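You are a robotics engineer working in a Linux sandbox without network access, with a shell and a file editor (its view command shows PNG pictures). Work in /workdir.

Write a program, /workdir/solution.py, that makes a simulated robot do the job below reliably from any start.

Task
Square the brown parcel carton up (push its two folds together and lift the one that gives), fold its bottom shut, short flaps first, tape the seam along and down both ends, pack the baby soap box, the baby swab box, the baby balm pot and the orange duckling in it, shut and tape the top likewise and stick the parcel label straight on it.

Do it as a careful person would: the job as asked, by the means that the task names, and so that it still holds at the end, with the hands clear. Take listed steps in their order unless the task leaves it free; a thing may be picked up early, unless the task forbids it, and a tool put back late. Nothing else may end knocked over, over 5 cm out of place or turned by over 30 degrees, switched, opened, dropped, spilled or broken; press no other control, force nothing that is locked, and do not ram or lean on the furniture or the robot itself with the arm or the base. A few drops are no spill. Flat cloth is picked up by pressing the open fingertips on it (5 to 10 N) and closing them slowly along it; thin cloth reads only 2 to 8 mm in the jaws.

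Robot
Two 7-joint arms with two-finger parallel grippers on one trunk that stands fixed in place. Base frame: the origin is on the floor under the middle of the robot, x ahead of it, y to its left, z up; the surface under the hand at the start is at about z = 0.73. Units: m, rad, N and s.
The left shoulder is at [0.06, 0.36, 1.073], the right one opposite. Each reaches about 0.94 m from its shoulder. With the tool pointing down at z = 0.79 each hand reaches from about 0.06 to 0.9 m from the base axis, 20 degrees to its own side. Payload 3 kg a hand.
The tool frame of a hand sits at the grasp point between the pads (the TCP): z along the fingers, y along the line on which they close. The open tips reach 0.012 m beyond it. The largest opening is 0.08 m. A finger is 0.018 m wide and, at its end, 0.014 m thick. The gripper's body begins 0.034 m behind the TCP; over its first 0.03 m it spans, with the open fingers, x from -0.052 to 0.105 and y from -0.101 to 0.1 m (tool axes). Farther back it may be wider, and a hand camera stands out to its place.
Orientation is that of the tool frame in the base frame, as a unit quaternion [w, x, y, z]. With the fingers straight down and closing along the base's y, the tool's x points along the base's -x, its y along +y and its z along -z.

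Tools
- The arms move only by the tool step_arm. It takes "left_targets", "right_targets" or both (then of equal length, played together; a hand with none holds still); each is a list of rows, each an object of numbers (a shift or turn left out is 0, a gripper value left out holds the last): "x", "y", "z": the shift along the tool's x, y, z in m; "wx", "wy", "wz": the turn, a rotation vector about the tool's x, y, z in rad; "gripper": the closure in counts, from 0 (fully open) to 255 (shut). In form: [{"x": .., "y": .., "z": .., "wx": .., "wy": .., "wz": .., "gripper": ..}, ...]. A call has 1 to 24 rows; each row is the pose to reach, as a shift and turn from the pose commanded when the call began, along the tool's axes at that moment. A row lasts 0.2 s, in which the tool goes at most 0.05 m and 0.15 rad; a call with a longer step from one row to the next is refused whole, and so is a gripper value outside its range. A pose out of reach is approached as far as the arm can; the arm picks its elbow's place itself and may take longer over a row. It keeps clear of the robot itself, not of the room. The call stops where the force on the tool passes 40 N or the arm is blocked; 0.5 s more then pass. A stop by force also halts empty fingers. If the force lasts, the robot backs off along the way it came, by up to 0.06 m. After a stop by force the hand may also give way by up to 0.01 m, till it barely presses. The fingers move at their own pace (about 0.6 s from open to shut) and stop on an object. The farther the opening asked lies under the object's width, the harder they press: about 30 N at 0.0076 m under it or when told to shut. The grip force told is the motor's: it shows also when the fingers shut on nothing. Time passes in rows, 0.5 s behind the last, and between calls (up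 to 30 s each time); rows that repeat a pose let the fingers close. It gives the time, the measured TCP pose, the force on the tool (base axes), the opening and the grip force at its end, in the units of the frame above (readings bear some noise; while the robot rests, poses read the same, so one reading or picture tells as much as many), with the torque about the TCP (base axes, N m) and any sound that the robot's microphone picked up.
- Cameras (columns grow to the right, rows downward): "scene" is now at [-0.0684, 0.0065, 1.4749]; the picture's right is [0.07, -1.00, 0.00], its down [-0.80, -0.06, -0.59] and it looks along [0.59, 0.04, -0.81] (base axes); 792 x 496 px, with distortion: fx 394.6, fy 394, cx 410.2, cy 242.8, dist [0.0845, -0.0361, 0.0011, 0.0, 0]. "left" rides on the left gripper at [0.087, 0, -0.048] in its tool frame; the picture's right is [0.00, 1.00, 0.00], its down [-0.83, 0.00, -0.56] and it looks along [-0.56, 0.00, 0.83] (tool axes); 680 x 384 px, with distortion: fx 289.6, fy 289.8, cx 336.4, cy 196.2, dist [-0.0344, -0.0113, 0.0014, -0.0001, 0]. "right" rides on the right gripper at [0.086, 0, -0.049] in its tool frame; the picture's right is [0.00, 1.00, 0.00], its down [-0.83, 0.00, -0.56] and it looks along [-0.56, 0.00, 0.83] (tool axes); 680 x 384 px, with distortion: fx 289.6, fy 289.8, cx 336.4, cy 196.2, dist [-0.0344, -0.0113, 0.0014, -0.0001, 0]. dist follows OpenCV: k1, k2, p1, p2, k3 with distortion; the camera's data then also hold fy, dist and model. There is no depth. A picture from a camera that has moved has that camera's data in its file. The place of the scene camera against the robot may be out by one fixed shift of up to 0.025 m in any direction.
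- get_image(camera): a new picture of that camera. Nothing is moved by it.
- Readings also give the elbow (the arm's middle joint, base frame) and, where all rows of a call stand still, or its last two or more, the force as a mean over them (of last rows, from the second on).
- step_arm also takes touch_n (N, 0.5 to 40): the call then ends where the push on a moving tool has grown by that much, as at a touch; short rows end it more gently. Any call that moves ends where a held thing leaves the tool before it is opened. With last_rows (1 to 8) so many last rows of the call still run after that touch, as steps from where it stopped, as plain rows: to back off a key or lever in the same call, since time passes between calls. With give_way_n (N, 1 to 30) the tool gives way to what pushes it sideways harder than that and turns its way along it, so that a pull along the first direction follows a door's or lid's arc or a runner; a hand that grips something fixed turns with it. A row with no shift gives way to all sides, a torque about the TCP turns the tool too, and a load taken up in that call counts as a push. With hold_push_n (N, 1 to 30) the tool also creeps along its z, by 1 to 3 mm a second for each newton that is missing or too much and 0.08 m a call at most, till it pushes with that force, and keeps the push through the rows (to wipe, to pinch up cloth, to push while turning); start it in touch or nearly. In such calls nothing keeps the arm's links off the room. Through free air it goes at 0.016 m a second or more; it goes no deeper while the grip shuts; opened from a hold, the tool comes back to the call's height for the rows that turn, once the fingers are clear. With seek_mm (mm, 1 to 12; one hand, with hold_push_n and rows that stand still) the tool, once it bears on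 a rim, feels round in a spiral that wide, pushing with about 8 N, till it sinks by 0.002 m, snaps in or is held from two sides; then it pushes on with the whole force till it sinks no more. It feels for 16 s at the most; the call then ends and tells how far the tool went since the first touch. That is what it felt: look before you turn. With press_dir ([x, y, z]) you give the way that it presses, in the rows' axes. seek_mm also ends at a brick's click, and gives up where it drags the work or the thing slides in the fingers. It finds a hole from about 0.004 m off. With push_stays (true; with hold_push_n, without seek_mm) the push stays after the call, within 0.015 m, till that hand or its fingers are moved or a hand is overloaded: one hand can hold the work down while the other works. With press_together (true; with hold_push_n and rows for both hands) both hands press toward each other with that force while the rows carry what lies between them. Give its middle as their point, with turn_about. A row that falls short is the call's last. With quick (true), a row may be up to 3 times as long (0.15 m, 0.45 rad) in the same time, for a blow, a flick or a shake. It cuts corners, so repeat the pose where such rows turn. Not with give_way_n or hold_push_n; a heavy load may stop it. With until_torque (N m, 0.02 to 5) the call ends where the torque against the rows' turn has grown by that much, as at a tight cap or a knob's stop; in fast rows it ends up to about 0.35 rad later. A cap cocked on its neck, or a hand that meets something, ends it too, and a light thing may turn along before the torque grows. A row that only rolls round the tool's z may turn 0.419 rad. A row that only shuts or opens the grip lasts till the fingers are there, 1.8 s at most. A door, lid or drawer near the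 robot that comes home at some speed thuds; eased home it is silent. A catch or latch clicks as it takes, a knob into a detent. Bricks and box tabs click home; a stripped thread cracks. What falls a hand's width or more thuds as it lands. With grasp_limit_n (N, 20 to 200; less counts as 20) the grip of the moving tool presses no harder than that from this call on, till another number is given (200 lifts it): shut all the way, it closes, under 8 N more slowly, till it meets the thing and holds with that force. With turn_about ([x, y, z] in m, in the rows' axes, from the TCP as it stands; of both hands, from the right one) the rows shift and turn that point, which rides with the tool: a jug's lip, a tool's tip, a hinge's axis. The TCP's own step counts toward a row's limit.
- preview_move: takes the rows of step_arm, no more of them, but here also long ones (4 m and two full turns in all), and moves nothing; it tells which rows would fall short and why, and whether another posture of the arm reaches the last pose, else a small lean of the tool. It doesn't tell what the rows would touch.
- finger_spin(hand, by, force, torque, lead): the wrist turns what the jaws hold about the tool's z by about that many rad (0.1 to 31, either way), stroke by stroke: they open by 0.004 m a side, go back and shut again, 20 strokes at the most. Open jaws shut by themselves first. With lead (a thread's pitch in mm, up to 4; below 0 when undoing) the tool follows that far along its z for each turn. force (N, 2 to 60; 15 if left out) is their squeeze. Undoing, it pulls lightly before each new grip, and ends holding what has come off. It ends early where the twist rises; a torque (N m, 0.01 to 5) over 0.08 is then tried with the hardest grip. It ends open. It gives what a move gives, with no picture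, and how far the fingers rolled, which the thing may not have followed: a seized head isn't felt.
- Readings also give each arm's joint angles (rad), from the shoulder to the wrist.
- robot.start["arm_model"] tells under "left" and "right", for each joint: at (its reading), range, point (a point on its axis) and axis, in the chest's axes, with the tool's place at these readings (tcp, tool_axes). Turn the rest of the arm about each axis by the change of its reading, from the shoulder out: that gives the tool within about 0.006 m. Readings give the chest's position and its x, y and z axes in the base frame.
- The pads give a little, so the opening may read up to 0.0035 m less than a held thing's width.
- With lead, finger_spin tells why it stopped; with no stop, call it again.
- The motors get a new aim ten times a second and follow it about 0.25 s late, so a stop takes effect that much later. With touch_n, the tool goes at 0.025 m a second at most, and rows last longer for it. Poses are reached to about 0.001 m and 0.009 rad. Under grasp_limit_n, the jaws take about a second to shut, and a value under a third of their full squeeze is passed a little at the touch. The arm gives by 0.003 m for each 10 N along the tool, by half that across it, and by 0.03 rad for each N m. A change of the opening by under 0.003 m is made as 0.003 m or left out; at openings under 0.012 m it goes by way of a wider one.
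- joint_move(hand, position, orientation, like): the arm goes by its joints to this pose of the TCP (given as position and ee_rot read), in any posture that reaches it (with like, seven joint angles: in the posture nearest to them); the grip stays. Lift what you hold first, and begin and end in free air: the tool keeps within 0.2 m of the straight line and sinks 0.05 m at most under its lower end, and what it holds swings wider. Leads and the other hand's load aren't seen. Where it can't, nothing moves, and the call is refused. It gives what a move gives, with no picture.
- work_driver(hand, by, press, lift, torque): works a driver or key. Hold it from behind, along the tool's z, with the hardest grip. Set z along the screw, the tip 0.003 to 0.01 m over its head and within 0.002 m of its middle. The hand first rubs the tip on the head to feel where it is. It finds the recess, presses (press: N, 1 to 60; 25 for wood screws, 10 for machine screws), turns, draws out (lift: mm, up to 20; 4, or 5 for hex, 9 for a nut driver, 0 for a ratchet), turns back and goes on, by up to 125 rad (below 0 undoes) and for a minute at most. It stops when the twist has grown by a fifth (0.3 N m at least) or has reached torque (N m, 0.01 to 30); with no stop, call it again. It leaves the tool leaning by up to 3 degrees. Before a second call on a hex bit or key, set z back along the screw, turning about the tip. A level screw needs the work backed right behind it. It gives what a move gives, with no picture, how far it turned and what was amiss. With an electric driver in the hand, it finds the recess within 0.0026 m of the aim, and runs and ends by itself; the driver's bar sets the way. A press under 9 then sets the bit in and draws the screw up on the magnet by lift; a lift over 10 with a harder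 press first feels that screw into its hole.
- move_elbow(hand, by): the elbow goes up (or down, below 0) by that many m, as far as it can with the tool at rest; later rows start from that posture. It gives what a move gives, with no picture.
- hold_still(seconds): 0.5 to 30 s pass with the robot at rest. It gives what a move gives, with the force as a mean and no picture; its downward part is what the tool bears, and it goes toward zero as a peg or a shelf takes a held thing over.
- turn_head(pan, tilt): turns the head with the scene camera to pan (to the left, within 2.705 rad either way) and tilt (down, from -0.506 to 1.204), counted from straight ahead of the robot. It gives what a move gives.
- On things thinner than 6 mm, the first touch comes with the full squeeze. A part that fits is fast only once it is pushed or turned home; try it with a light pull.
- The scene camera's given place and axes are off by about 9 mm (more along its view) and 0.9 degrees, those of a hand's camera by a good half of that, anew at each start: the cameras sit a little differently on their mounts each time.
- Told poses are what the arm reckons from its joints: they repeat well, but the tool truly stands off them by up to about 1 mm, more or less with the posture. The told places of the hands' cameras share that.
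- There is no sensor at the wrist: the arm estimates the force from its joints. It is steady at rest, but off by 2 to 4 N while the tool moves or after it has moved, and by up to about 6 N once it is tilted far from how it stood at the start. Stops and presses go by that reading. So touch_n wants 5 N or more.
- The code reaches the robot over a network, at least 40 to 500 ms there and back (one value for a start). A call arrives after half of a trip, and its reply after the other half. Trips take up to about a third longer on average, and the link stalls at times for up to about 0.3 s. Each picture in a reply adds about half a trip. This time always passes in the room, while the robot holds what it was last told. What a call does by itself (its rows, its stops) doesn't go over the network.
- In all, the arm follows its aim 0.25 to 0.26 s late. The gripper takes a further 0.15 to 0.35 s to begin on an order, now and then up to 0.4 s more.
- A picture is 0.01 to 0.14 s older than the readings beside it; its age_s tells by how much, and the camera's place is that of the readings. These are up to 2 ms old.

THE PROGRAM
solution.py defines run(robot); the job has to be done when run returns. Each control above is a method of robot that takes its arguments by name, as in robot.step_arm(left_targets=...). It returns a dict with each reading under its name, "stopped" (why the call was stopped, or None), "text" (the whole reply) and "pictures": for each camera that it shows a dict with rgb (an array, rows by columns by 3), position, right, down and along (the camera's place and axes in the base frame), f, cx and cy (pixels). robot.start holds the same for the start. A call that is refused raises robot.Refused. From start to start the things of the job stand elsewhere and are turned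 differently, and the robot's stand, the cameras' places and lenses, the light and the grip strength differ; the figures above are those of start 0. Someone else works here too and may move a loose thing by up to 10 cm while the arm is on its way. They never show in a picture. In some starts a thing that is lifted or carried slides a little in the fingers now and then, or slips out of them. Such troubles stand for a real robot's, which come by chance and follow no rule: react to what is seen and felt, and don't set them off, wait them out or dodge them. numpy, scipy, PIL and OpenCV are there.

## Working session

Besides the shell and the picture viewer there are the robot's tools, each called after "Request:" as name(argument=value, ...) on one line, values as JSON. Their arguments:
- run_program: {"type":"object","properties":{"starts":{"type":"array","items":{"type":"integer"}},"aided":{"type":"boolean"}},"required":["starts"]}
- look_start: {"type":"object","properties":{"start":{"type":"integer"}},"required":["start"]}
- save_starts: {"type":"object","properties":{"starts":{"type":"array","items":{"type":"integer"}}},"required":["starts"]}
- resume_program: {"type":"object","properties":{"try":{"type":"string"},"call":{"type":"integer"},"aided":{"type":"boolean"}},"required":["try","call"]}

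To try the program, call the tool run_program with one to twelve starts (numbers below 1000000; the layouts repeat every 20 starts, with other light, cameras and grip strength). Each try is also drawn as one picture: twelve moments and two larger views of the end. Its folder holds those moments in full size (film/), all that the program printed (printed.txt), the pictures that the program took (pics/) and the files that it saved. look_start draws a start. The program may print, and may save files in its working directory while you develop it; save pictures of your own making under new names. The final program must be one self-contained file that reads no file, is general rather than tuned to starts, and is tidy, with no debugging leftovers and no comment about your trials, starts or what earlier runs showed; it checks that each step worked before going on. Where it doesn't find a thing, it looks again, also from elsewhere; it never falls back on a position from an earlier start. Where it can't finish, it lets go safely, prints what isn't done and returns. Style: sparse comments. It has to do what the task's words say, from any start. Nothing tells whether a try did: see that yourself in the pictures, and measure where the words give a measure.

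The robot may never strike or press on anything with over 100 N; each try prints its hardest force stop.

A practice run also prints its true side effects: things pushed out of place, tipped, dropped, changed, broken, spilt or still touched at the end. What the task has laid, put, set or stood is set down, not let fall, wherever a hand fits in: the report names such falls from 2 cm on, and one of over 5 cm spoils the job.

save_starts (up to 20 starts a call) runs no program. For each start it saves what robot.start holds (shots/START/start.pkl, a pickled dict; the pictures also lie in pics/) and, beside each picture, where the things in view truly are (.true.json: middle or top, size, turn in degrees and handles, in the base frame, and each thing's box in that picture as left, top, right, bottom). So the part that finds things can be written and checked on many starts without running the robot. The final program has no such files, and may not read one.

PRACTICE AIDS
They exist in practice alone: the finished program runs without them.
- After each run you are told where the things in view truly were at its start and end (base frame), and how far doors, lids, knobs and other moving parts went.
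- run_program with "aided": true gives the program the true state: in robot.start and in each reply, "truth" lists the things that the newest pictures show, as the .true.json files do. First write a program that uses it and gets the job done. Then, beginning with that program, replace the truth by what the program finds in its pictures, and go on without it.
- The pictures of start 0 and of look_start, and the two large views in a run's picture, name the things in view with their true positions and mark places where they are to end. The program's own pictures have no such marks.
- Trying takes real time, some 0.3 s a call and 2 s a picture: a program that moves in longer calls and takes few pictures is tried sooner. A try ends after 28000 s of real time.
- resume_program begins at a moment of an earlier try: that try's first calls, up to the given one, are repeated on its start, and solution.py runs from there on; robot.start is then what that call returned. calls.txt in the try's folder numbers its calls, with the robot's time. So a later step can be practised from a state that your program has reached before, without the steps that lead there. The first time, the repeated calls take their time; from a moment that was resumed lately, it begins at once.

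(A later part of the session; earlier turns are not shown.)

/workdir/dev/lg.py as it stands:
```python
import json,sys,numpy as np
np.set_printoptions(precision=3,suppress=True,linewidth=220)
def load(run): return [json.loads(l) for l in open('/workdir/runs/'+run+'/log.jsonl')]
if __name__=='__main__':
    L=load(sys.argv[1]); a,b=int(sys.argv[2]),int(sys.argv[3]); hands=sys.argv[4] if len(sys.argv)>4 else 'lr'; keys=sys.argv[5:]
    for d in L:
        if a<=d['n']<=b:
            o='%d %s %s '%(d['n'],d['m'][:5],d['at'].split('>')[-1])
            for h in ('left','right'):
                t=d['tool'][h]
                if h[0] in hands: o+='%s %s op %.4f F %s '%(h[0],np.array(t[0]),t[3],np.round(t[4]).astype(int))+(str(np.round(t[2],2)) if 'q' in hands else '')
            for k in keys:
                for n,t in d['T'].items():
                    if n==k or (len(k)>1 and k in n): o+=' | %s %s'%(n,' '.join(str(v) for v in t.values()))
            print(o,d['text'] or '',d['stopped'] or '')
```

Request:
run_program(starts=[0,1,2,5,10,12,17,19], aided=true)

```text
start 0: the program ran to its end; ended at 597 s after 242 calls; force stops 0; side effects: none; picture: runs/104_start0/film.png
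truly, at the start (base frame, m): brown parcel carton middle [0.424, -0.065, 0.732], turned -23.0 degrees; baby soap box middle [0.461, 0.292, 0.754], turned -127.0 degrees; brown parcel carton inside top [0.405, -0.111, 0.808], turned -23.0 degrees; baby swab box middle [0.33, 0.246, 0.759], turned -117.0 degrees; baby balm pot middle [0.385, 0.338, 0.758], turned 149.0 degrees; orange duckling middle [0.405, 0.201, 0.761], turned 79.0 degrees; parcel label middle [0.627, 0.282, 0.805], turned -103.0 degrees; label feeder middle [0.652, 0.277, 0.767], turned -103.0 degrees; brown parcel carton left wall middle [0.396, -0.053, 0.738], turned to 2.0 degrees (shut 90.0, open 0.0); brown parcel carton back wall middle [0.562, -0.124, 0.741], turned to 178.0 degrees (shut 90.0, open 0.0); gift board middle [0.395, 0.267, 0.734], turned 149.0 degrees; brown parcel carton left top flap middle [0.432, 0.03, 0.738], turned to 0.0 degrees (shut 90.0, open 0.0); brown parcel carton front top flap middle [0.461, 0.021, 0.732], turned to 0.0 degrees (shut 90.0, open 0.0); brown parcel carton back top flap middle [0.599, -0.038, 0.741], turned to 0.0 degrees (shut 90.0, open 0.0); brown parcel carton left bottom flap middle [0.361, -0.136, 0.738], turned to 0.0 degrees (shut 90.0, open 0.0); brown parcel carton front bottom flap middle [0.387, -0.151, 0.732], turned to 0.0 degrees (shut 90.0, open 0.0)
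truly, at the end (base frame, m): brown parcel carton middle [0.439, -0.097, 0.861], turned -150.0 degrees; baby soap box middle [0.461, 0.292, 0.754], turned -127.0 degrees; brown parcel carton inside top [0.477, -0.164, 0.911], turned -150.0 degrees; baby swab box middle [0.33, 0.246, 0.759], turned -117.0 degrees; baby balm pot middle [0.385, 0.338, 0.758], turned 149.0 degrees; orange duckling middle [0.405, 0.201, 0.761], turned 79.0 degrees; parcel label middle [0.627, 0.282, 0.805], turned -103.0 degrees; brown parcel carton left bottom flap middle [0.533, -0.13, 0.913], turned to 89.7 degrees (shut 90.0, open 0.0); brown parcel carton back bottom flap middle [0.491, -0.2, 0.918], turned to 88.8 degrees (shut 90.0, open 0.0); brown parcel carton left wall middle [0.567, -0.112, 0.861], turned to 87.4 degrees (shut 90.0, open 0.0); brown parcel carton front bottom flap middle [0.458, -0.13, 0.918], turned to 89.0 degrees (shut 90.0, open 0.0); brown parcel carton back wall middle [0.51, -0.233, 0.861], turned to 92.6 degrees (shut 90.0, open 0.0); brown parcel carton right bottom flap middle [0.416, -0.201, 0.913], turned to 89.7 degrees (shut 90.0, open 0.0); brown parcel carton left top flap middle [0.568, -0.112, 0.772], turned to -1.3 degrees (shut 90.0, open 0.0); brown parcel carton right wall middle [0.382, -0.219, 0.861], turned to 87.4 degrees (shut 90.0, open 0.0); brown parcel carton back top flap middle [0.51, -0.233, 0.768], turned to 1.1 degrees (shut 90.0, open 0.0)
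truly, parts that move: brown parcel carton left wall turns from 90 (shut) to 0 (open) degrees: 2 at the start, 2 to 135 on the way, 87.4 at the end; brown parcel carton back wall turns from 90 (shut) to 0 (open) degrees: 178 at the start, 45 to 178 on the way, 92.6 at the end; brown parcel carton left top flap turns from 90 (shut) to 0 (open) degrees: 0 at the start, -1.6 to 0 on the way, -1.3 at the end; brown parcel carton front top flap turns from 90 (shut) to 0 (open) degrees: 0 at the start, -0.4 to 2.1 on the way, 1 at the end; brown parcel carton back top flap turns from 90 (shut) to 0 (open) degrees: 0 at the start, -0.7 to 1.9 on the way, 1.1 at the end; brown parcel carton left bottom flap turns from 90 (shut) to 0 (open) degrees: 0 at the start, 0 to 111.4 on the way, 89.7 at the end; brown parcel carton front bottom flap turns from 90 (shut) to 0 (open) degrees: 0 at the start, -0.7 to 90.3 on the way, 89 at the end; brown parcel carton back bottom flap turns from 90 (shut) to 0 (open) degrees: 0 at the start, -22.8 to 90.3 on the way, 88.8 at the end
done 4 call 242 t=596

start 1: the program ran to its end; ended at 765 s after 341 calls; force stops 0; side effects: none; picture: runs/104_start1/film.png
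truly, at the start (base frame, m): brown parcel carton middle [0.42, -0.332, 0.732], turned -24.0 degrees; baby soap box middle [0.4, 0.111, 0.754], turned -51.0 degrees; brown parcel carton inside top [0.4, -0.378, 0.808], turned -24.0 degrees; baby swab box middle [0.413, -0.027, 0.759], turned -41.0 degrees; baby balm pot middle [0.337, 0.049, 0.758], turned -135.0 degrees; orange duckling middle [0.475, 0.035, 0.761], turned 155.0 degrees; parcel label middle [0.617, 0.084, 0.805], turned -96.0 degrees; blue tape gun middle [0.422, -0.579, 0.759], turned -1.0 degrees; label feeder middle [0.642, 0.081, 0.767], turned -96.0 degrees; brown parcel carton back bottom flap middle [0.52, -0.479, 0.741], turned to 0.0 degrees (shut 90.0, open 0.0); gift board middle [0.408, 0.042, 0.734], turned -135.0 degrees; brown parcel carton front bottom flap middle [0.382, -0.418, 0.732], turned to 0.0 degrees (shut 90.0, open 0.0); brown parcel carton left bottom flap middle [0.357, -0.402, 0.738], turned to 0.0 degrees (shut 90.0, open 0.0); brown parcel carton back wall middle [0.558, -0.393, 0.741], turned to 178.0 degrees (shut 90.0, open 0.0); brown parcel carton left wall middle [0.393, -0.32, 0.738], turned to 2.0 degrees (shut 90.0, open 0.0); brown parcel carton left top flap middle [0.429, -0.238, 0.738], turned to 0.0 degrees (shut 90.0, open 0.0)
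truly, at the end (base frame, m): brown parcel carton middle [0.47, -0.161, 0.861], turned -159.0 degrees; baby soap box middle [0.4, 0.111, 0.754], turned -51.0 degrees; brown parcel carton inside top [0.498, -0.233, 0.911], turned -159.0 degrees; baby swab box middle [0.413, -0.027, 0.759], turned -41.0 degrees; baby balm pot middle [0.337, 0.049, 0.758], turned -135.0 degrees; orange duckling middle [0.475, 0.035, 0.761], turned 155.0 degrees; parcel label middle [0.617, 0.084, 0.805], turned -96.0 degrees; brown parcel carton left bottom flap middle [0.562, -0.208, 0.913], turned to 89.9 degrees (shut 90.0, open 0.0); brown parcel carton back bottom flap middle [0.512, -0.269, 0.917], turned to 90.2 degrees (shut 90.0, open 0.0); brown parcel carton left wall middle [0.598, -0.194, 0.861], turned to 89.7 degrees (shut 90.0, open 0.0); brown parcel carton front bottom flap middle [0.484, -0.197, 0.917], turned to 90.3 degrees (shut 90.0, open 0.0); brown parcel carton back wall middle [0.526, -0.305, 0.861], turned to 90.3 degrees (shut 90.0, open 0.0); brown parcel carton right bottom flap middle [0.434, -0.258, 0.913], turned to 89.9 degrees (shut 90.0, open 0.0); brown parcel carton left top flap middle [0.598, -0.194, 0.772], turned to -1.3 degrees (shut 90.0, open 0.0); brown parcel carton right wall middle [0.398, -0.272, 0.861], turned to 89.7 degrees (shut 90.0, open 0.0); brown parcel carton back top flap middle [0.525, -0.304, 0.768], turned to 1.1 degrees (shut 90.0, open 0.0)
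truly, parts that move: brown parcel carton back bottom flap turns from 90 (shut) to 0 (open) degrees: 0 at the start, -24.8 to 90.3 on the way, 90.2 at the end; brown parcel carton front bottom flap turns from 90 (shut) to 0 (open) degrees: 0 at the start, -0.2 to 90.3 on the way, 90.3 at the end; brown parcel carton left bottom flap turns from 90 (shut) to 0 (open) degrees: 0 at the start, 0 to 113.5 on the way, 89.9 at the end; brown parcel carton back wall turns from 90 (shut) to 0 (open) degrees: 178 at the start, 45 to 178 on the way, 90.3 at the end; brown parcel carton left wall turns from 90 (shut) to 0 (open) degrees: 2 at the start, 2 to 135 on the way, 89.7 at the end; brown parcel carton left top flap turns from 90 (shut) to 0 (open) degrees: 0 at the start, -1.5 to 0.4 on the way, -1.3 at the end; brown parcel carton back top flap turns from 90 (shut) to 0 (open) degrees: 0 at the start, -0.8 to 2.1 on the way, 1.1 at the end; brown parcel carton front top flap turns from 90 (shut) to 0 (open) degrees: 0 at the start, -0.9 to 3.5 on the way, 0.9 at the end
  ! 243 seal:1382>tape:1437 ['heard: thud']
DROP back [ 0.43 -0.41  1.14]
While trying to tape the bottom: dropped
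    at 244 step:1753 seal:1382 tape:1437 roll:1408 move:174 drop:17
done 4 call 341 t=764

start 2: the program ran to its end; ended at 180 s after 108 calls; force stops 0; side effects: none; picture: runs/104_start2/film.png
truly, at the start (base frame, m): brown parcel carton middle [0.546, -0.271, 0.732], turned 28.0 degrees; baby soap box middle [0.502, 0.198, 0.754], turned 25.0 degrees; brown parcel carton inside top [0.57, -0.315, 0.808], turned 28.0 degrees; baby swab box middle [0.639, 0.177, 0.759], turned 35.0 degrees; baby balm pot middle [0.547, 0.122, 0.758], turned -59.0 degrees; orange duckling middle [0.594, 0.253, 0.761], turned -129.0 degrees; parcel label middle [0.81, 0.045, 0.805], turned -84.0 degrees; gift board middle [0.571, 0.189, 0.734], turned -59.0 degrees; brown parcel carton left wall middle [0.52, -0.285, 0.738], turned to 2.0 degrees (shut 90.0, open 0.0); brown parcel carton left top flap middle [0.477, -0.206, 0.738], turned to 0.0 degrees (shut 90.0, open 0.0); brown parcel carton left bottom flap middle [0.562, -0.365, 0.738], turned to 0.0 degrees (shut 90.0, open 0.0); brown parcel carton front top flap middle [0.502, -0.189, 0.732], turned to 0.0 degrees (shut 90.0, open 0.0); brown parcel carton front bottom flap middle [0.591, -0.354, 0.732], turned to 0.0 degrees (shut 90.0, open 0.0); label feeder middle [0.836, 0.048, 0.767], turned -84.0 degrees; brown parcel carton back top flap middle [0.634, -0.118, 0.741], turned to 0.0 degrees (shut 90.0, open 0.0); brown parcel carton right top flap middle [0.662, -0.107, 0.734], turned to -0.0 degrees (shut 90.0, open 0.0)
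truly, at the end (base frame, m): brown parcel carton middle [0.482, -0.163, 0.732], turned 1.0 degrees; baby soap box middle [0.502, 0.198, 0.754], turned 25.0 degrees; brown parcel carton inside top [0.482, -0.213, 0.808], turned 1.0 degrees; baby swab box middle [0.639, 0.177, 0.759], turned 35.0 degrees; baby balm pot middle [0.547, 0.122, 0.758], turned -59.0 degrees; orange duckling middle [0.594, 0.253, 0.761], turned -129.0 degrees; parcel label middle [0.81, 0.045, 0.805], turned -84.0 degrees; brown parcel carton left wall middle [0.452, -0.164, 0.738], turned to 2.0 degrees (shut 90.0, open 0.0); brown parcel carton left top flap middle [0.45, -0.074, 0.738], turned to 0.0 degrees (shut 90.0, open 0.0); brown parcel carton left bottom flap middle [0.453, -0.254, 0.738], turned to 0.0 degrees (shut 90.0, open 0.0); brown parcel carton front top flap middle [0.48, -0.07, 0.732], turned to 0.0 degrees (shut 90.0, open 0.0); brown parcel carton front bottom flap middle [0.483, -0.257, 0.732], turned to 0.0 degrees (shut 90.0, open 0.0); brown parcel carton back wall middle [0.632, -0.161, 0.741], turned to 178.0 degrees (shut 90.0, open 0.0); parcel leaflet middle [0.953, -0.319, 0.863], turned -84.0 degrees; brown parcel carton back top flap middle [0.63, -0.067, 0.741], turned to 0.3 degrees (shut 90.0, open 0.0); brown parcel carton back bottom flap middle [0.633, -0.255, 0.741], turned to 0.3 degrees (shut 90.0, open 0.0)
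truly, parts that move: brown parcel carton left wall turns from 90 (shut) to 0 (open) degrees: 2 at the start, 2 to 2 on the way, 2 at the end; brown parcel carton left top flap turns from 90 (shut) to 0 (open) degrees: 0 at the start, 0 to 0 on the way, 0 at the end; brown parcel carton left bottom flap turns from 90 (shut) to 0 (open) degrees: 0 at the start, 0 to 0 on the way, 0 at the end; brown parcel carton front top flap turns from 90 (shut) to 0 (open) degrees: 0 at the start, 0 to 0 on the way, 0 at the end; brown parcel carton front bottom flap turns from 90 (shut) to 0 (open) degrees: 0 at the start, 0 to 0 on the way, 0 at the end; brown parcel carton back top flap turns from 90 (shut) to 0 (open) degrees: 0 at the start, 0 to 0.6 on the way, 0.3 at the end; brown parcel carton right top flap turns from 90 (shut) to 0 (open) degrees: -0 at the start, -0.1 to -0 on the way, -0.1 at the end; brown parcel carton back wall turns from 90 (shut) to 0 (open) degrees: 178 at the start, 178 to 178 on the way, 178 at the end
While trying to square the carton up: the folds do not give
    at 91 step:1753 square:1078 break_open:1132
While trying to square the carton up: left hand out of reach, approached as far as the arm can: row 1 (row 1: the arm would meet the other arm; short by 0.033 m and 0.0 rad)
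    at 94 step:1753 square:1067 find2:1719 find:779 look:751 rest:251 travel:209 rise:196 move:179
While trying to square the carton up: left hand out of reach, approached as far as the arm can: row 1 (row 1: the arm would meet the other arm; short by 0.028 m and 0.0 rad)
    at 97 step:1753 square:1067 find2:1719 find:779 look:751 rest:251 travel:209 rise:196 move:179
While trying to square the carton up: left hand out of reach, approached as far as the arm can: row 1 (row 1: the arm would meet the other arm; short by 0.035 m and 0.0 rad)
    at 100 step:1753 square:1067 find2:1719 find:779 look:751 rest:251 travel:209 rise:196 move:179
While trying to square the carton up: left hand out of reach, approached as far as the arm can: row 1 (row 1: the arm would meet the other arm; short by 0.034 m and 0.0 rad)
    at 103 step:1753 square:1067 find2:1719 find:779 look:751 rest:251 travel:209 rise:196 move:179
While trying to square the carton up: left hand out of reach, approached as far as the arm can: row 1 (row 1: the arm would meet the other arm; short by 0.034 m and 0.0 rad)
    at 106 step:1753 square:1067 find2:1719 find:779 look:751 rest:251 travel:209 rise:196 move:179

start 5: the program ran to its end; ended at 763 s after 369 calls; force stops 0; side effects: none; picture: runs/104_start5/film.png
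truly, at the start (base frame, m): brown parcel carton middle [0.363, -0.131, 0.732], turned 0.0 degrees; baby soap box middle [0.385, 0.268, 0.754], turned -38.0 degrees; brown parcel carton inside top [0.363, -0.18, 0.808], turned 0.0 degrees; baby swab box middle [0.43, 0.137, 0.759], turned -28.0 degrees; baby balm pot middle [0.339, 0.194, 0.758], turned -122.0 degrees; orange duckling middle [0.476, 0.212, 0.761], turned 168.0 degrees; parcel label middle [0.613, 0.176, 0.805], turned -76.0 degrees; label feeder middle [0.638, 0.182, 0.767], turned -76.0 degrees; gift board middle [0.409, 0.203, 0.734], turned -122.0 degrees; brown parcel carton back bottom flap middle [0.513, -0.225, 0.741], turned to 0.0 degrees (shut 90.0, open 0.0); brown parcel carton back wall middle [0.513, -0.131, 0.741], turned to 178.0 degrees (shut 90.0, open 0.0); brown parcel carton back top flap middle [0.513, -0.037, 0.741], turned to 0.0 degrees (shut 90.0, open 0.0); brown parcel carton right top flap middle [0.544, -0.041, 0.734], turned to -0.0 degrees (shut 90.0, open 0.0); brown parcel carton front bottom flap middle [0.363, -0.224, 0.732], turned to 0.0 degrees (shut 90.0, open 0.0); brown parcel carton left bottom flap middle [0.333, -0.22, 0.738], turned to 0.0 degrees (shut 90.0, open 0.0); brown parcel carton front top flap middle [0.364, -0.037, 0.732], turned to 0.0 degrees (shut 90.0, open 0.0)
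truly, at the end (base frame, m): brown parcel carton middle [0.44, -0.096, 0.861], turned -151.0 degrees; baby soap box middle [0.385, 0.268, 0.754], turned -38.0 degrees; brown parcel carton inside top [0.478, -0.163, 0.911], turned -151.0 degrees; baby swab box middle [0.43, 0.137, 0.759], turned -28.0 degrees; baby balm pot middle [0.339, 0.194, 0.758], turned -122.0 degrees; orange duckling middle [0.476, 0.212, 0.761], turned 168.0 degrees; parcel label middle [0.613, 0.176, 0.805], turned -76.0 degrees; brown parcel carton left bottom flap middle [0.537, -0.13, 0.913], turned to 89.7 degrees (shut 90.0, open 0.0); brown parcel carton back bottom flap middle [0.496, -0.197, 0.917], turned to 89.6 degrees (shut 90.0, open 0.0); brown parcel carton left wall middle [0.571, -0.111, 0.861], turned to 89.7 degrees (shut 90.0, open 0.0); brown parcel carton front bottom flap middle [0.459, -0.13, 0.917], turned to 89.7 degrees (shut 90.0, open 0.0); brown parcel carton back wall middle [0.515, -0.231, 0.861], turned to 90.3 degrees (shut 90.0, open 0.0); brown parcel carton right bottom flap middle [0.417, -0.197, 0.913], turned to 89.7 degrees (shut 90.0, open 0.0); brown parcel carton left top flap middle [0.571, -0.111, 0.772], turned to -1.3 degrees (shut 90.0, open 0.0); brown parcel carton right wall middle [0.384, -0.216, 0.861], turned to 89.7 degrees (shut 90.0, open 0.0); parcel leaflet middle [0.872, -0.144, 0.863], turned -83.0 degrees
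truly, parts that move: brown parcel carton back bottom flap turns from 90 (shut) to 0 (open) degrees: 0 at the start, -24.9 to 90.3 on the way, 89.6 at the end; brown parcel carton back wall turns from 90 (shut) to 0 (open) degrees: 178 at the start, 45 to 178 on the way, 90.3 at the end; brown parcel carton back top flap turns from 90 (shut) to 0 (open) degrees: 0 at the start, -1 to 2.1 on the way, 1.5 at the end; brown parcel carton right top flap turns from 90 (shut) to 0 (open) degrees: -0 at the start, -0.1 to 1 on the way, 1 at the end; brown parcel carton front bottom flap turns from 90 (shut) to 0 (open) degrees: 0 at the start, -0.3 to 90.3 on the way, 89.7 at the end; brown parcel carton left bottom flap turns from 90 (shut) to 0 (open) degrees: 0 at the start, 0 to 113.9 on the way, 89.7 at the end; brown parcel carton front top flap turns from 90 (shut) to 0 (open) degrees: 0 at the start, -0.2 to 3.2 on the way, 0.8 at the end; brown parcel carton left wall turns from 90 (shut) to 0 (open) degrees: 2 at the start, 2 to 135 on the way, 89.7 at the end
  ! 221 seal:1382>tape:1413 ['heard: thud']
DROP out [ 0.61 -0.42  1.05]
While trying to tape the bottom: dropped
    at 222 step:1753 seal:1382 tape:1413 roll:1408 move:174 drop:17
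done 4 call 369 t=763

start 10: the program ran to its end; ended at 1123 s after 446 calls; force stops 0; side effects: pc carton right is still touched; pc carton back bottom is still touched; pc carton front bottom is still touched; picture: runs/104_start10/film.png
truly, at the start (base frame, m): brown parcel carton middle [0.549, -0.197, 0.732], turned 11.0 degrees; baby soap box middle [0.57, 0.155, 0.754], turned -72.0 degrees; brown parcel carton inside top [0.559, -0.245, 0.808], turned 11.0 degrees; baby swab box middle [0.534, 0.021, 0.759], turned -62.0 degrees; baby balm pot middle [0.49, 0.119, 0.758], turned -156.0 degrees; orange duckling middle [0.614, 0.057, 0.761], turned 134.0 degrees; parcel label middle [0.734, 0.09, 0.805], turned -88.0 degrees; gift board middle [0.554, 0.087, 0.734], turned -156.0 degrees; brown parcel carton front top flap middle [0.53, -0.105, 0.732], turned to 0.0 degrees (shut 90.0, open 0.0); brown parcel carton left top flap middle [0.502, -0.115, 0.738], turned to 0.0 degrees (shut 90.0, open 0.0); brown parcel carton left bottom flap middle [0.537, -0.291, 0.738], turned to 0.0 degrees (shut 90.0, open 0.0); label feeder middle [0.76, 0.091, 0.767], turned -88.0 degrees; brown parcel carton left wall middle [0.52, -0.203, 0.738], turned to 2.0 degrees (shut 90.0, open 0.0); brown parcel carton back top flap middle [0.677, -0.075, 0.741], turned to 0.0 degrees (shut 90.0, open 0.0); brown parcel carton front bottom flap middle [0.568, -0.289, 0.732], turned to 0.0 degrees (shut 90.0, open 0.0); brown parcel carton back wall middle [0.696, -0.167, 0.741], turned to 178.0 degrees (shut 90.0, open 0.0)
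truly, at the end (base frame, m): brown parcel carton middle [0.245, -0.213, 0.802], turned -158.0 degrees; baby soap box middle [0.57, 0.155, 0.754], turned -72.0 degrees; brown parcel carton inside top [0.242, -0.286, 0.857], turned -158.0 degrees; baby swab box middle [0.534, 0.021, 0.759], turned -62.0 degrees; baby balm pot middle [0.49, 0.119, 0.758], turned -156.0 degrees; orange duckling middle [0.614, 0.057, 0.761], turned 134.0 degrees; parcel label middle [0.734, 0.091, 0.805], turned -88.0 degrees; brown parcel carton left bottom flap middle [0.297, -0.263, 0.893], turned to 86.7 degrees (shut 90.0, open 0.0); brown parcel carton front bottom flap middle [0.213, -0.24, 0.877], turned to 48.2 degrees (shut 90.0, open 0.0); brown parcel carton back bottom flap middle [0.241, -0.334, 0.896], turned to 42.5 degrees (shut 90.0, open 0.0); brown parcel carton left wall middle [0.355, -0.251, 0.864], turned to 90.0 degrees (shut 90.0, open 0.0); brown parcel carton right bottom flap middle [0.184, -0.309, 0.829], turned to 86.9 degrees (shut 90.0, open 0.0); brown parcel carton back wall middle [0.289, -0.358, 0.827], turned to 90.0 degrees (shut 90.0, open 0.0); brown parcel carton left top flap middle [0.399, -0.25, 0.786], turned to -0.8 degrees (shut 90.0, open 0.0)
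truly, parts that move: brown parcel carton front top flap turns from 90 (shut) to 0 (open) degrees: 0 at the start, -0.4 to 3 on the way, 0.7 at the end; brown parcel carton left top flap turns from 90 (shut) to 0 (open) degrees: 0 at the start, -1.6 to 0.4 on the way, -0.8 at the end; brown parcel carton left bottom flap turns from 90 (shut) to 0 (open) degrees: 0 at the start, 0 to 113.7 on the way, 86.7 at the end; brown parcel carton left wall turns from 90 (shut) to 0 (open) degrees: 2 at the start, 2 to 135 on the way, 90 at the end; brown parcel carton back top flap turns from 90 (shut) to 0 (open) degrees: 0 at the start, -1.1 to 1.8 on the way, -0 at the end; brown parcel carton front bottom flap turns from 90 (shut) to 0 (open) degrees: 0 at the start, -0.4 to 90.3 on the way, 48.2 at the end; brown parcel carton back wall turns from 90 (shut) to 0 (open) degrees: 178 at the start, 45 to 178 on the way, 90 at the end; brown parcel carton back bottom flap turns from 90 (shut) to 0 (open) degrees: 0 at the start, -25.2 to 90.3 on the way, 42.5 at the end
  ! 273 seal:1382>tape:1413 ['heard: thud']
DROP out [ 0.68 -0.16  1.09]
While trying to tape the bottom: dropped
    at 274 step:1753 seal:1382 tape:1413 roll:1408 move:174 drop:17
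While trying to tape the bottom: the carton is not to be found
    at 340 step:1753 seal:1374 find2:1719 find:786
While trying to tape the bottom: the carton is not to be found
    at 366 step:1753 seal:1374 find2:1719 find:786
While trying to tape the bottom: the carton is not to be found
    at 392 step:1753 seal:1374 find2:1719 find:786
While trying to tape the bottom: the carton is not to be found
    at 418 step:1753 seal:1374 find2:1719 find:786
While trying to tape the bottom: the carton is not to be found
    at 444 step:1753 seal:1374 find2:1719 find:786

start 12: the program ran to its end; ended at 555 s after 257 calls; force stops 0; side effects: none; picture: runs/104_start12/film.png
truly, at the start (base frame, m): brown parcel carton middle [0.473, -0.128, 0.732], turned 40.0 degrees; baby soap box middle [0.451, 0.334, 0.754], turned -73.0 degrees; brown parcel carton inside top [0.505, -0.166, 0.808], turned 40.0 degrees; baby swab box middle [0.411, 0.202, 0.759], turned -63.0 degrees; baby balm pot middle [0.37, 0.301, 0.758], turned -157.0 degrees; orange duckling middle [0.492, 0.236, 0.761], turned 133.0 degrees; parcel label middle [0.708, 0.15, 0.805], turned -100.0 degrees; gift board middle [0.432, 0.267, 0.734], turned -157.0 degrees; brown parcel carton left bottom flap middle [0.508, -0.216, 0.738], turned to 0.0 degrees (shut 90.0, open 0.0); brown parcel carton front bottom flap middle [0.533, -0.2, 0.732], turned to 0.0 degrees (shut 90.0, open 0.0); label feeder middle [0.734, 0.146, 0.767], turned -100.0 degrees; brown parcel carton left wall middle [0.45, -0.148, 0.738], turned to 2.0 degrees (shut 90.0, open 0.0); brown parcel carton back bottom flap middle [0.648, -0.103, 0.741], turned to 0.0 degrees (shut 90.0, open 0.0); blue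 tape gun middle [0.47, -0.471, 0.759], turned 16.0 degrees; brown parcel carton back top flap middle [0.527, 0.04, 0.741], turned to 0.0 degrees (shut 90.0, open 0.0); brown parcel carton back wall middle [0.587, -0.031, 0.741], turned to 178.0 degrees (shut 90.0, open 0.0)
truly, at the end (base frame, m): brown parcel carton middle [0.436, -0.099, 0.861], turned -150.0 degrees; baby soap box middle [0.451, 0.334, 0.754], turned -73.0 degrees; brown parcel carton inside top [0.475, -0.165, 0.911], turned -150.0 degrees; baby swab box middle [0.411, 0.202, 0.759], turned -63.0 degrees; baby balm pot middle [0.37, 0.301, 0.758], turned -157.0 degrees; orange duckling middle [0.492, 0.236, 0.761], turned 133.0 degrees; parcel label middle [0.708, 0.15, 0.805], turned -100.0 degrees; brown parcel carton left bottom flap middle [0.534, -0.131, 0.913], turned to 89.9 degrees (shut 90.0, open 0.0); brown parcel carton back bottom flap middle [0.493, -0.2, 0.917], turned to 90.1 degrees (shut 90.0, open 0.0); brown parcel carton left wall middle [0.567, -0.113, 0.861], turned to 89.5 degrees (shut 90.0, open 0.0); brown parcel carton front bottom flap middle [0.455, -0.132, 0.917], turned to 90.2 degrees (shut 90.0, open 0.0); brown parcel carton back wall middle [0.512, -0.233, 0.861], turned to 90.5 degrees (shut 90.0, open 0.0); brown parcel carton right bottom flap middle [0.415, -0.2, 0.913], turned to 89.9 degrees (shut 90.0, open 0.0); brown parcel carton left top flap middle [0.568, -0.112, 0.772], turned to -1.3 degrees (shut 90.0, open 0.0); brown parcel carton right wall middle [0.382, -0.219, 0.861], turned to 89.5 degrees (shut 90.0, open 0.0); brown parcel carton front top flap middle [0.437, -0.099, 0.768], turned to 0.6 degrees (shut 90.0, open 0.0)
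truly, parts that move: brown parcel carton left bottom flap turns from 90 (shut) to 0 (open) degrees: 0 at the start, 0 to 113.3 on the way, 89.9 at the end; brown parcel carton front bottom flap turns from 90 (shut) to 0 (open) degrees: 0 at the start, -1.4 to 90.3 on the way, 90.2 at the end; brown parcel carton left wall turns from 90 (shut) to 0 (open) degrees: 2 at the start, 2 to 135 on the way, 89.5 at the end; brown parcel carton back bottom flap turns from 90 (shut) to 0 (open) degrees: 0 at the start, -14.1 to 90.3 on the way, 90.1 at the end; brown parcel carton back top flap turns from 90 (shut) to 0 (open) degrees: 0 at the start, -0.4 to 2.1 on the way, 1.3 at the end; brown parcel carton back wall turns from 90 (shut) to 0 (open) degrees: 178 at the start, 45 to 178 on the way, 90.5 at the end; brown parcel carton left top flap turns from 90 (shut) to 0 (open) degrees: 0 at the start, -1.5 to 0 on the way, -1.3 at the end; brown parcel carton front top flap turns from 90 (shut) to 0 (open) degrees: 0 at the start, 0 to 2 on the way, 0.6 at the end
done 4 call 257 t=554

start 17: the program ran to its end; ended at 1027 s after 460 calls; force stops 0; side effects: none; picture: runs/104_start17/film.png
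truly, at the start (base frame, m): brown parcel carton middle [0.496, -0.028, 0.732], turned -39.0 degrees; baby soap box middle [0.393, 0.289, 0.754], turned -1.0 degrees; brown parcel carton inside top [0.465, -0.067, 0.808], turned -39.0 degrees; baby swab box middle [0.506, 0.209, 0.759], turned 9.0 degrees; baby balm pot middle [0.4, 0.201, 0.758], turned -85.0 degrees; orange duckling middle [0.499, 0.297, 0.761], turned -155.0 degrees; parcel label middle [0.715, 0.323, 0.805], turned -54.0 degrees; brown parcel carton back wall middle [0.613, -0.122, 0.741], turned to 178.0 degrees (shut 90.0, open 0.0); brown parcel carton back top flap middle [0.672, -0.048, 0.741], turned to 0.0 degrees (shut 90.0, open 0.0); brown parcel carton back bottom flap middle [0.554, -0.195, 0.741], turned to 0.0 degrees (shut 90.0, open 0.0); label feeder middle [0.736, 0.338, 0.767], turned -54.0 degrees; parcel leaflet middle [0.903, -0.002, 0.863], turned -99.0 degrees; brown parcel carton front top flap middle [0.555, 0.045, 0.732], turned to 0.0 degrees (shut 90.0, open 0.0); gift board middle [0.451, 0.25, 0.734], turned -85.0 degrees; blue tape gun middle [0.578, -0.358, 0.759], turned 3.0 degrees; brown parcel carton left wall middle [0.473, -0.009, 0.738], turned to 2.0 degrees (shut 90.0, open 0.0)
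truly, at the end (base frame, m): brown parcel carton middle [0.433, -0.101, 0.861], turned -150.0 degrees; baby soap box middle [0.393, 0.289, 0.754], turned -1.0 degrees; brown parcel carton inside top [0.472, -0.167, 0.911], turned -150.0 degrees; baby swab box middle [0.506, 0.209, 0.759], turned 9.0 degrees; baby balm pot middle [0.4, 0.201, 0.758], turned -85.0 degrees; orange duckling middle [0.499, 0.297, 0.761], turned -155.0 degrees; parcel label middle [0.715, 0.323, 0.805], turned -54.0 degrees; brown parcel carton left bottom flap middle [0.531, -0.133, 0.913], turned to 89.9 degrees (shut 90.0, open 0.0); brown parcel carton back bottom flap middle [0.491, -0.201, 0.917], turned to 90.2 degrees (shut 90.0, open 0.0); brown parcel carton left wall middle [0.564, -0.114, 0.861], turned to 89.7 degrees (shut 90.0, open 0.0); brown parcel carton front bottom flap middle [0.452, -0.134, 0.917], turned to 90.2 degrees (shut 90.0, open 0.0); brown parcel carton back wall middle [0.51, -0.234, 0.861], turned to 90.3 degrees (shut 90.0, open 0.0); brown parcel carton right bottom flap middle [0.412, -0.202, 0.913], turned to 89.9 degrees (shut 90.0, open 0.0); brown parcel carton left top flap middle [0.565, -0.113, 0.772], turned to -1.3 degrees (shut 90.0, open 0.0); brown parcel carton right wall middle [0.379, -0.221, 0.861], turned to 89.7 degrees (shut 90.0, open 0.0); brown parcel carton front top flap middle [0.433, -0.101, 0.768], turned to 1.0 degrees (shut 90.0, open 0.0)
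truly, parts that move: brown parcel carton back wall turns from 90 (shut) to 0 (open) degrees: 178 at the start, 45 to 178 on the way, 90.3 at the end; brown parcel carton back top flap turns from 90 (shut) to 0 (open) degrees: 0 at the start, -0.7 to 1.8 on the way, 1.3 at the end; brown parcel carton back bottom flap turns from 90 (shut) to 0 (open) degrees: 0 at the start, -16.3 to 90.3 on the way, 90.2 at the end; brown parcel carton front top flap turns from 90 (shut) to 0 (open) degrees: 0 at the start, 0 to 2.2 on the way, 1 at the end; brown parcel carton left wall turns from 90 (shut) to 0 (open) degrees: 2 at the start, 2 to 135 on the way, 89.7 at the end; brown parcel carton front bottom flap turns from 90 (shut) to 0 (open) degrees: 0 at the start, -0.3 to 90.3 on the way, 90.2 at the end; brown parcel carton left bottom flap turns from 90 (shut) to 0 (open) degrees: 0 at the start, 0 to 113.4 on the way, 89.9 at the end; brown parcel carton left top flap turns from 90 (shut) to 0 (open) degrees: 0 at the start, -1.7 to 0 on the way, -1.3 at the end
  ! 221 seal:1382>tape:1413 ['heard: thud']
DROP out [ 0.68 -0.25  1.12]
While trying to tape the bottom: dropped
    at 222 step:1753 seal:1382 tape:1413 roll:1408 move:174 drop:17
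While trying to tape the bottom: the tape gun is not to be found
    at 263 step:1753 seal:1376 lay_gun:958 find2:1719 find:786
While trying to tape the bottom: the tape gun is not to be found
    at 297 step:1753 seal:1376 lay_gun:958 find2:1719 find:786
While trying to tape the bottom: the gun is not in the hand
    at 335 step:1753 seal:1376 lay_gun:964 tip_over:1018
done 4 call 460 t=1027

start 19: the program ran to its end; ended at 557 s after 240 calls; force stops 0; side effects: none; picture: runs/104_start19/film.png
truly, at the start (base frame, m): brown parcel carton middle [0.496, -0.112, 0.732], turned 0.0 degrees; baby soap box middle [0.394, 0.339, 0.754], turned 5.0 degrees; brown parcel carton inside top [0.496, -0.162, 0.808], turned 0.0 degrees; baby swab box middle [0.516, 0.272, 0.759], turned 15.0 degrees; baby balm pot middle [0.411, 0.252, 0.758], turned -79.0 degrees; orange duckling middle [0.5, 0.359, 0.761], turned -149.0 degrees; parcel label middle [0.673, 0.147, 0.805], turned -67.0 degrees; brown parcel carton left bottom flap middle [0.466, -0.202, 0.738], turned to 0.0 degrees (shut 90.0, open 0.0); brown parcel carton left wall middle [0.465, -0.112, 0.738], turned to 2.0 degrees (shut 90.0, open 0.0); brown parcel carton front bottom flap middle [0.496, -0.206, 0.732], turned to 0.0 degrees (shut 90.0, open 0.0); brown parcel carton back bottom flap middle [0.646, -0.206, 0.741], turned to 0.0 degrees (shut 90.0, open 0.0); brown parcel carton back wall middle [0.645, -0.112, 0.741], turned to 178.0 degrees (shut 90.0, open 0.0); brown parcel carton left top flap middle [0.465, -0.022, 0.738], turned to 0.0 degrees (shut 90.0, open 0.0); gift board middle [0.457, 0.307, 0.734], turned -79.0 degrees; brown parcel carton front top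 flap middle [0.495, -0.018, 0.732], turned to 0.0 degrees (shut 90.0, open 0.0); blue tape gun middle [0.467, -0.401, 0.759], turned -7.0 degrees
truly, at the end (base frame, m): brown parcel carton middle [0.43, -0.103, 0.861], turned -150.0 degrees; baby soap box middle [0.394, 0.339, 0.754], turned 5.0 degrees; brown parcel carton inside top [0.468, -0.169, 0.911], turned -150.0 degrees; baby swab box middle [0.516, 0.272, 0.759], turned 15.0 degrees; baby balm pot middle [0.411, 0.252, 0.758], turned -79.0 degrees; orange duckling middle [0.5, 0.359, 0.761], turned -149.0 degrees; parcel label middle [0.673, 0.147, 0.805], turned -67.0 degrees; brown parcel carton left bottom flap middle [0.527, -0.135, 0.913], turned to 89.9 degrees (shut 90.0, open 0.0); brown parcel carton back bottom flap middle [0.487, -0.204, 0.917], turned to 90.2 degrees (shut 90.0, open 0.0); brown parcel carton left wall middle [0.56, -0.116, 0.861], turned to 89.4 degrees (shut 90.0, open 0.0); brown parcel carton front bottom flap middle [0.449, -0.136, 0.917], turned to 90.3 degrees (shut 90.0, open 0.0); brown parcel carton back wall middle [0.506, -0.236, 0.861], turned to 90.6 degrees (shut 90.0, open 0.0); brown parcel carton right bottom flap middle [0.409, -0.205, 0.913], turned to 89.9 degrees (shut 90.0, open 0.0); brown parcel carton left top flap middle [0.561, -0.116, 0.772], turned to -1.3 degrees (shut 90.0, open 0.0); brown parcel carton right wall middle [0.376, -0.224, 0.861], turned to 89.4 degrees (shut 90.0, open 0.0); brown parcel carton front top flap middle [0.43, -0.104, 0.768], turned to 0.8 degrees (shut 90.0, open 0.0)
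truly, parts that move: brown parcel carton left bottom flap turns from 90 (shut) to 0 (open) degrees: 0 at the start, 0 to 113.3 on the way, 89.9 at the end; brown parcel carton left wall turns from 90 (shut) to 0 (open) degrees: 2 at the start, 2 to 135 on the way, 89.4 at the end; brown parcel carton front bottom flap turns from 90 (shut) to 0 (open) degrees: 0 at the start, -0.5 to 90.3 on the way, 90.3 at the end; brown parcel carton back bottom flap turns from 90 (shut) to 0 (open) degrees: 0 at the start, -16.1 to 90.3 on the way, 90.2 at the end; brown parcel carton back wall turns from 90 (shut) to 0 (open) degrees: 178 at the start, 45 to 178 on the way, 90.6 at the end; brown parcel carton left top flap turns from 90 (shut) to 0 (open) degrees: 0 at the start, -1.8 to 0 on the way, -1.3 at the end; brown parcel carton front top flap turns from 90 (shut) to 0 (open) degrees: 0 at the start, 0 to 2.3 on the way, 0.8 at the end; brown parcel carton back top flap turns from 90 (shut) to 0 (open) degrees: 0 at the start, -0.7 to 1.9 on the way, 1.5 at the end
done 4 call 240 t=556
```

```bash
cd /workdir; python3 dev/lg.py 104_start2 76 94 lrq c | cut -c1-330; grep -n "confirm\|find" runs/104_start2/full.txt | tail -4
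```

```text
76 step_ break_open:1116 l [0.421 0.499 1.12 ] op 0.0610 F [1 1 0] [-0.38 -0.53  0.01  2.47  0.    1.2  -0.37]r [ 0.533 -0.147  1.08 ] op 0.0800 F [ 0 -1  1] [ 0.25 -0.01  0.11  2.04  0.19  1.27  0.81] | c [0.481, -0.163, 0.732] 1.0 0  
77 joint break_open:1116 l [0.421 0.499 1.12 ] op 0.0610 F [1 2 0] [-0.38 -0.53  0.01  2.47  0.    1.2  -0.37]r [ 0.761 -0.157  1.079] op 0.0800 F [ 1 -1  1] [ 0.29  0.58 -0.02  1.23  0.    1.3   0.26] | c [0.481, -0.163, 0.732] 1.0 0  
78 joint break_open:1116 l [0.342 0.035 1.08 ] op 0.0610 F [0 1 1] [ 0.83 -0.38  0.04  2.46 -0.03  1.03  0.9 ]r [ 0.761 -0.157  1.08 ] op 0.0800 F [1 0 2] [ 0.29  0.58 -0.02  1.23  0.    1.3   0.26] | c [0.481, -0.163, 0.732] 1.0 0  
79 step_ break_open:1116 l [0.343 0.035 0.843] op 0.0000 F [2 1 0] [ 0.78  0.13  0.07  2.65 -0.15  0.34  1.01]r [ 0.761 -0.158  0.886] op 0.0000 F [1 0 0] [ 0.29  0.75 -0.01  1.45  0.    0.91  0.26] | c [0.481, -0.163, 0.732] 1.0 0  
80 step_ break_open:1117 l [ 0.352 -0.165  0.773] op 0.0000 F [2 1 0] [ 1.01  0.64  0.05  2.01 -0.17  0.48  1.22]r [ 0.76  -0.158  0.774] op 0.0000 F [1 0 0] [ 0.29  0.94 -0.01  1.41  0.    0.75  0.26] | c [0.481, -0.163, 0.732] 1.0 0  
81 get_i snap:744 l [ 0.352 -0.165  0.773] op 0.0000 F [2 1 0] [ 1.01  0.64  0.05  2.01 -0.17  0.48  1.22]r [ 0.76  -0.158  0.774] op 0.0000 F [1 0 0] [ 0.29  0.94 -0.01  1.41  0.    0.75  0.26] | c [0.481, -0.163, 0.732] 1.0 0  
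82 get_i snap:744 l [ 0.352 -0.165  0.773] op 0.0000 F [2 1 0] [ 1.01  0.64  0.05  2.01 -0.17  0.48  1.22]r [ 0.76  -0.158  0.774] op 0.0000 F [1 0 0] [ 0.29  0.94 -0.01  1.41  0.    0.75  0.26] | c [0.481, -0.163, 0.732] 1.0 0  
83 step_ break_open:1119 l [ 0.352 -0.165  0.746] op 0.0000 F [ 0  2 -1] [ 1.02  0.7   0.04  1.98 -0.18  0.44  1.23]r [ 0.76  -0.157  0.747] op 0.0000 F [ 0 -1  0] [ 0.29  1.   -0.01  1.38  0.    0.72  0.26] | c [0.481, -0.163, 0.732] 1.0 0  
84 step_ break_open:1120 l [ 0.352 -0.165  0.739] op 0.0000 F [1 1 0] [ 1.02  0.72  0.04  1.98 -0.18  0.43  1.23]r [ 0.76  -0.157  0.747] op 0.0000 F [ 0 -1 -1] [ 0.29  1.   -0.01  1.38 -0.    0.72  0.26] | c [0.481, -0.163, 0.732] 1.0 0  
85 step_ break_open:1122 l [ 0.367 -0.165  0.743] op 0.0000 F [ 0  2 -1] [ 1.    0.72  0.04  1.96 -0.18  0.44  1.2 ]r [ 0.745 -0.157  0.744] op 0.0000 F [ 1 -1  0] [ 0.3   0.96 -0.01  1.47 -0.    0.68  0.27] | c [0.481, -0.163, 0.732] 1.0 0  
86 step_ break_open:1127 l [ 0.367 -0.166  0.743] op 0.0000 F [-19   2   3] [ 0.99  0.73  0.05  1.95 -0.17  0.46  1.19]r [ 0.744 -0.159  0.748] op 0.0000 F [23  0  1] [ 0.3   0.94 -0.01  1.5  -0.    0.65  0.27] | c [0.481, -0.164, 0.733] 1.0 1  
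87 step_ break_open:1127 l [ 0.366 -0.167  0.743] op 0.0000 F [-28   2   5] [ 0.98  0.73  0.06  1.94 -0.17  0.46  1.18]r [ 0.743 -0.16   0.751] op 0.0000 F [29 -1  0] [ 0.3   0.93 -0.01  1.51 -0.    0.64  0.28] | c [0.48, -0.165, 0.734] 1.0 1  
88 step_ break_open:1127 l [ 0.366 -0.167  0.743] op 0.0000 F [-33   3   6] [ 0.98  0.73  0.06  1.94 -0.17  0.46  1.18]r [ 0.743 -0.16   0.753] op 0.0000 F [36  0  1] [ 0.3   0.93 -0.01  1.52 -0.    0.63  0.28] | c [0.48, -0.165, 0.734] 1.0 1  
89 step_ break_open:1129 l [ 0.36  -0.165  0.739] op 0.0000 F [-21   2  -4] [ 1.03  0.73  0.02  1.96 -0.19  0.43  1.23]r [ 0.729 -0.16   0.813] op 0.0000 F [23  0  5] [ 0.3   0.77 -0.01  1.63 -0.    0.69  0.28] | c [0.473, -0.165, 0.751] 1.0 12  
90 step_ break_open:1131 l [ 0.367 -0.166  0.743] op 0.0000 F [-12   2   3] [ 0.99  0.73  0.05  1.95 -0.17  0.45  1.2 ]r [ 0.744 -0.159  0.747] op 0.0000 F [11 -1  1] [ 0.3   0.95 -0.01  1.48 -0.    0.66  0.27] | c [0.481, -0.164, 0.734] 1.0 1  
91 step_ break_open:1124 l [ 0.337 -0.165  0.743] op 0.0000 F [2 1 0] [ 1.04  0.7   0.04  2.01 -0.18  0.42  1.26]r [ 0.775 -0.157  0.744] op 0.0000 F [ 1 -1  0] [ 0.28  1.06 -0.01  1.29 -0.    0.77  0.26] | c [0.482, -0.163, 0.732] 1.0 0  
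92 hold_ let_go:897 l [ 0.337 -0.165  0.743] op 0.0000 F [ 1  0 -1] [ 1.04  0.7   0.04  2.01 -0.18  0.42  1.25]r [ 0.775 -0.157  0.744] op 0.0000 F [ 1 -2  1] [ 0.28  1.06 -0.01  1.29 -0.    0.76  0.26] | c [0.482, -0.163, 0.732] 1.0 0  
93 step_ let_go:914 l [ 0.337 -0.165  0.916] op 0.0000 F [ 0  2 -1] [ 1.    0.33  0.09  2.06 -0.12  0.73  1.2 ]r [ 0.775 -0.157  0.921] op 0.0000 F [2 0 0] [ 0.28  0.75 -0.01  1.35 -0.    1.    0.26] | c [0.482, -0.163, 0.732] 1.0 0 ['left hand out of reach, approached as far as the arm can: row 9 (row 9: the arm would meet the 
94 step_ look:751 l [ 0.337 -0.165  0.916] op 0.0000 F [ 1  2 -1] [ 1.    0.33  0.09  2.06 -0.12  0.73  1.2 ]r [ 0.775 -0.157  0.922] op 0.0000 F [2 0 0] [ 0.28  0.75 -0.01  1.35 -0.    1.01  0.26] | c [0.482, -0.163, 0.732] 1.0 0 ['left hand out of reach, approached as far as the arm can: row 1 (row 1: the arm would meet the ot
25:    at 97 step:1753 square:1067 find2:1719 find:779 look:751 rest:251 travel:209 rise:196 move:179
27:    at 100 step:1753 square:1067 find2:1719 find:779 look:751 rest:251 travel:209 rise:196 move:179
29:    at 103 step:1753 square:1067 find2:1719 find:779 look:751 rest:251 travel:209 rise:196 move:179
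31:    at 106 step:1753 square:1067 find2:1719 find:779 look:751 rest:251 travel:209 rise:196 move:179
```

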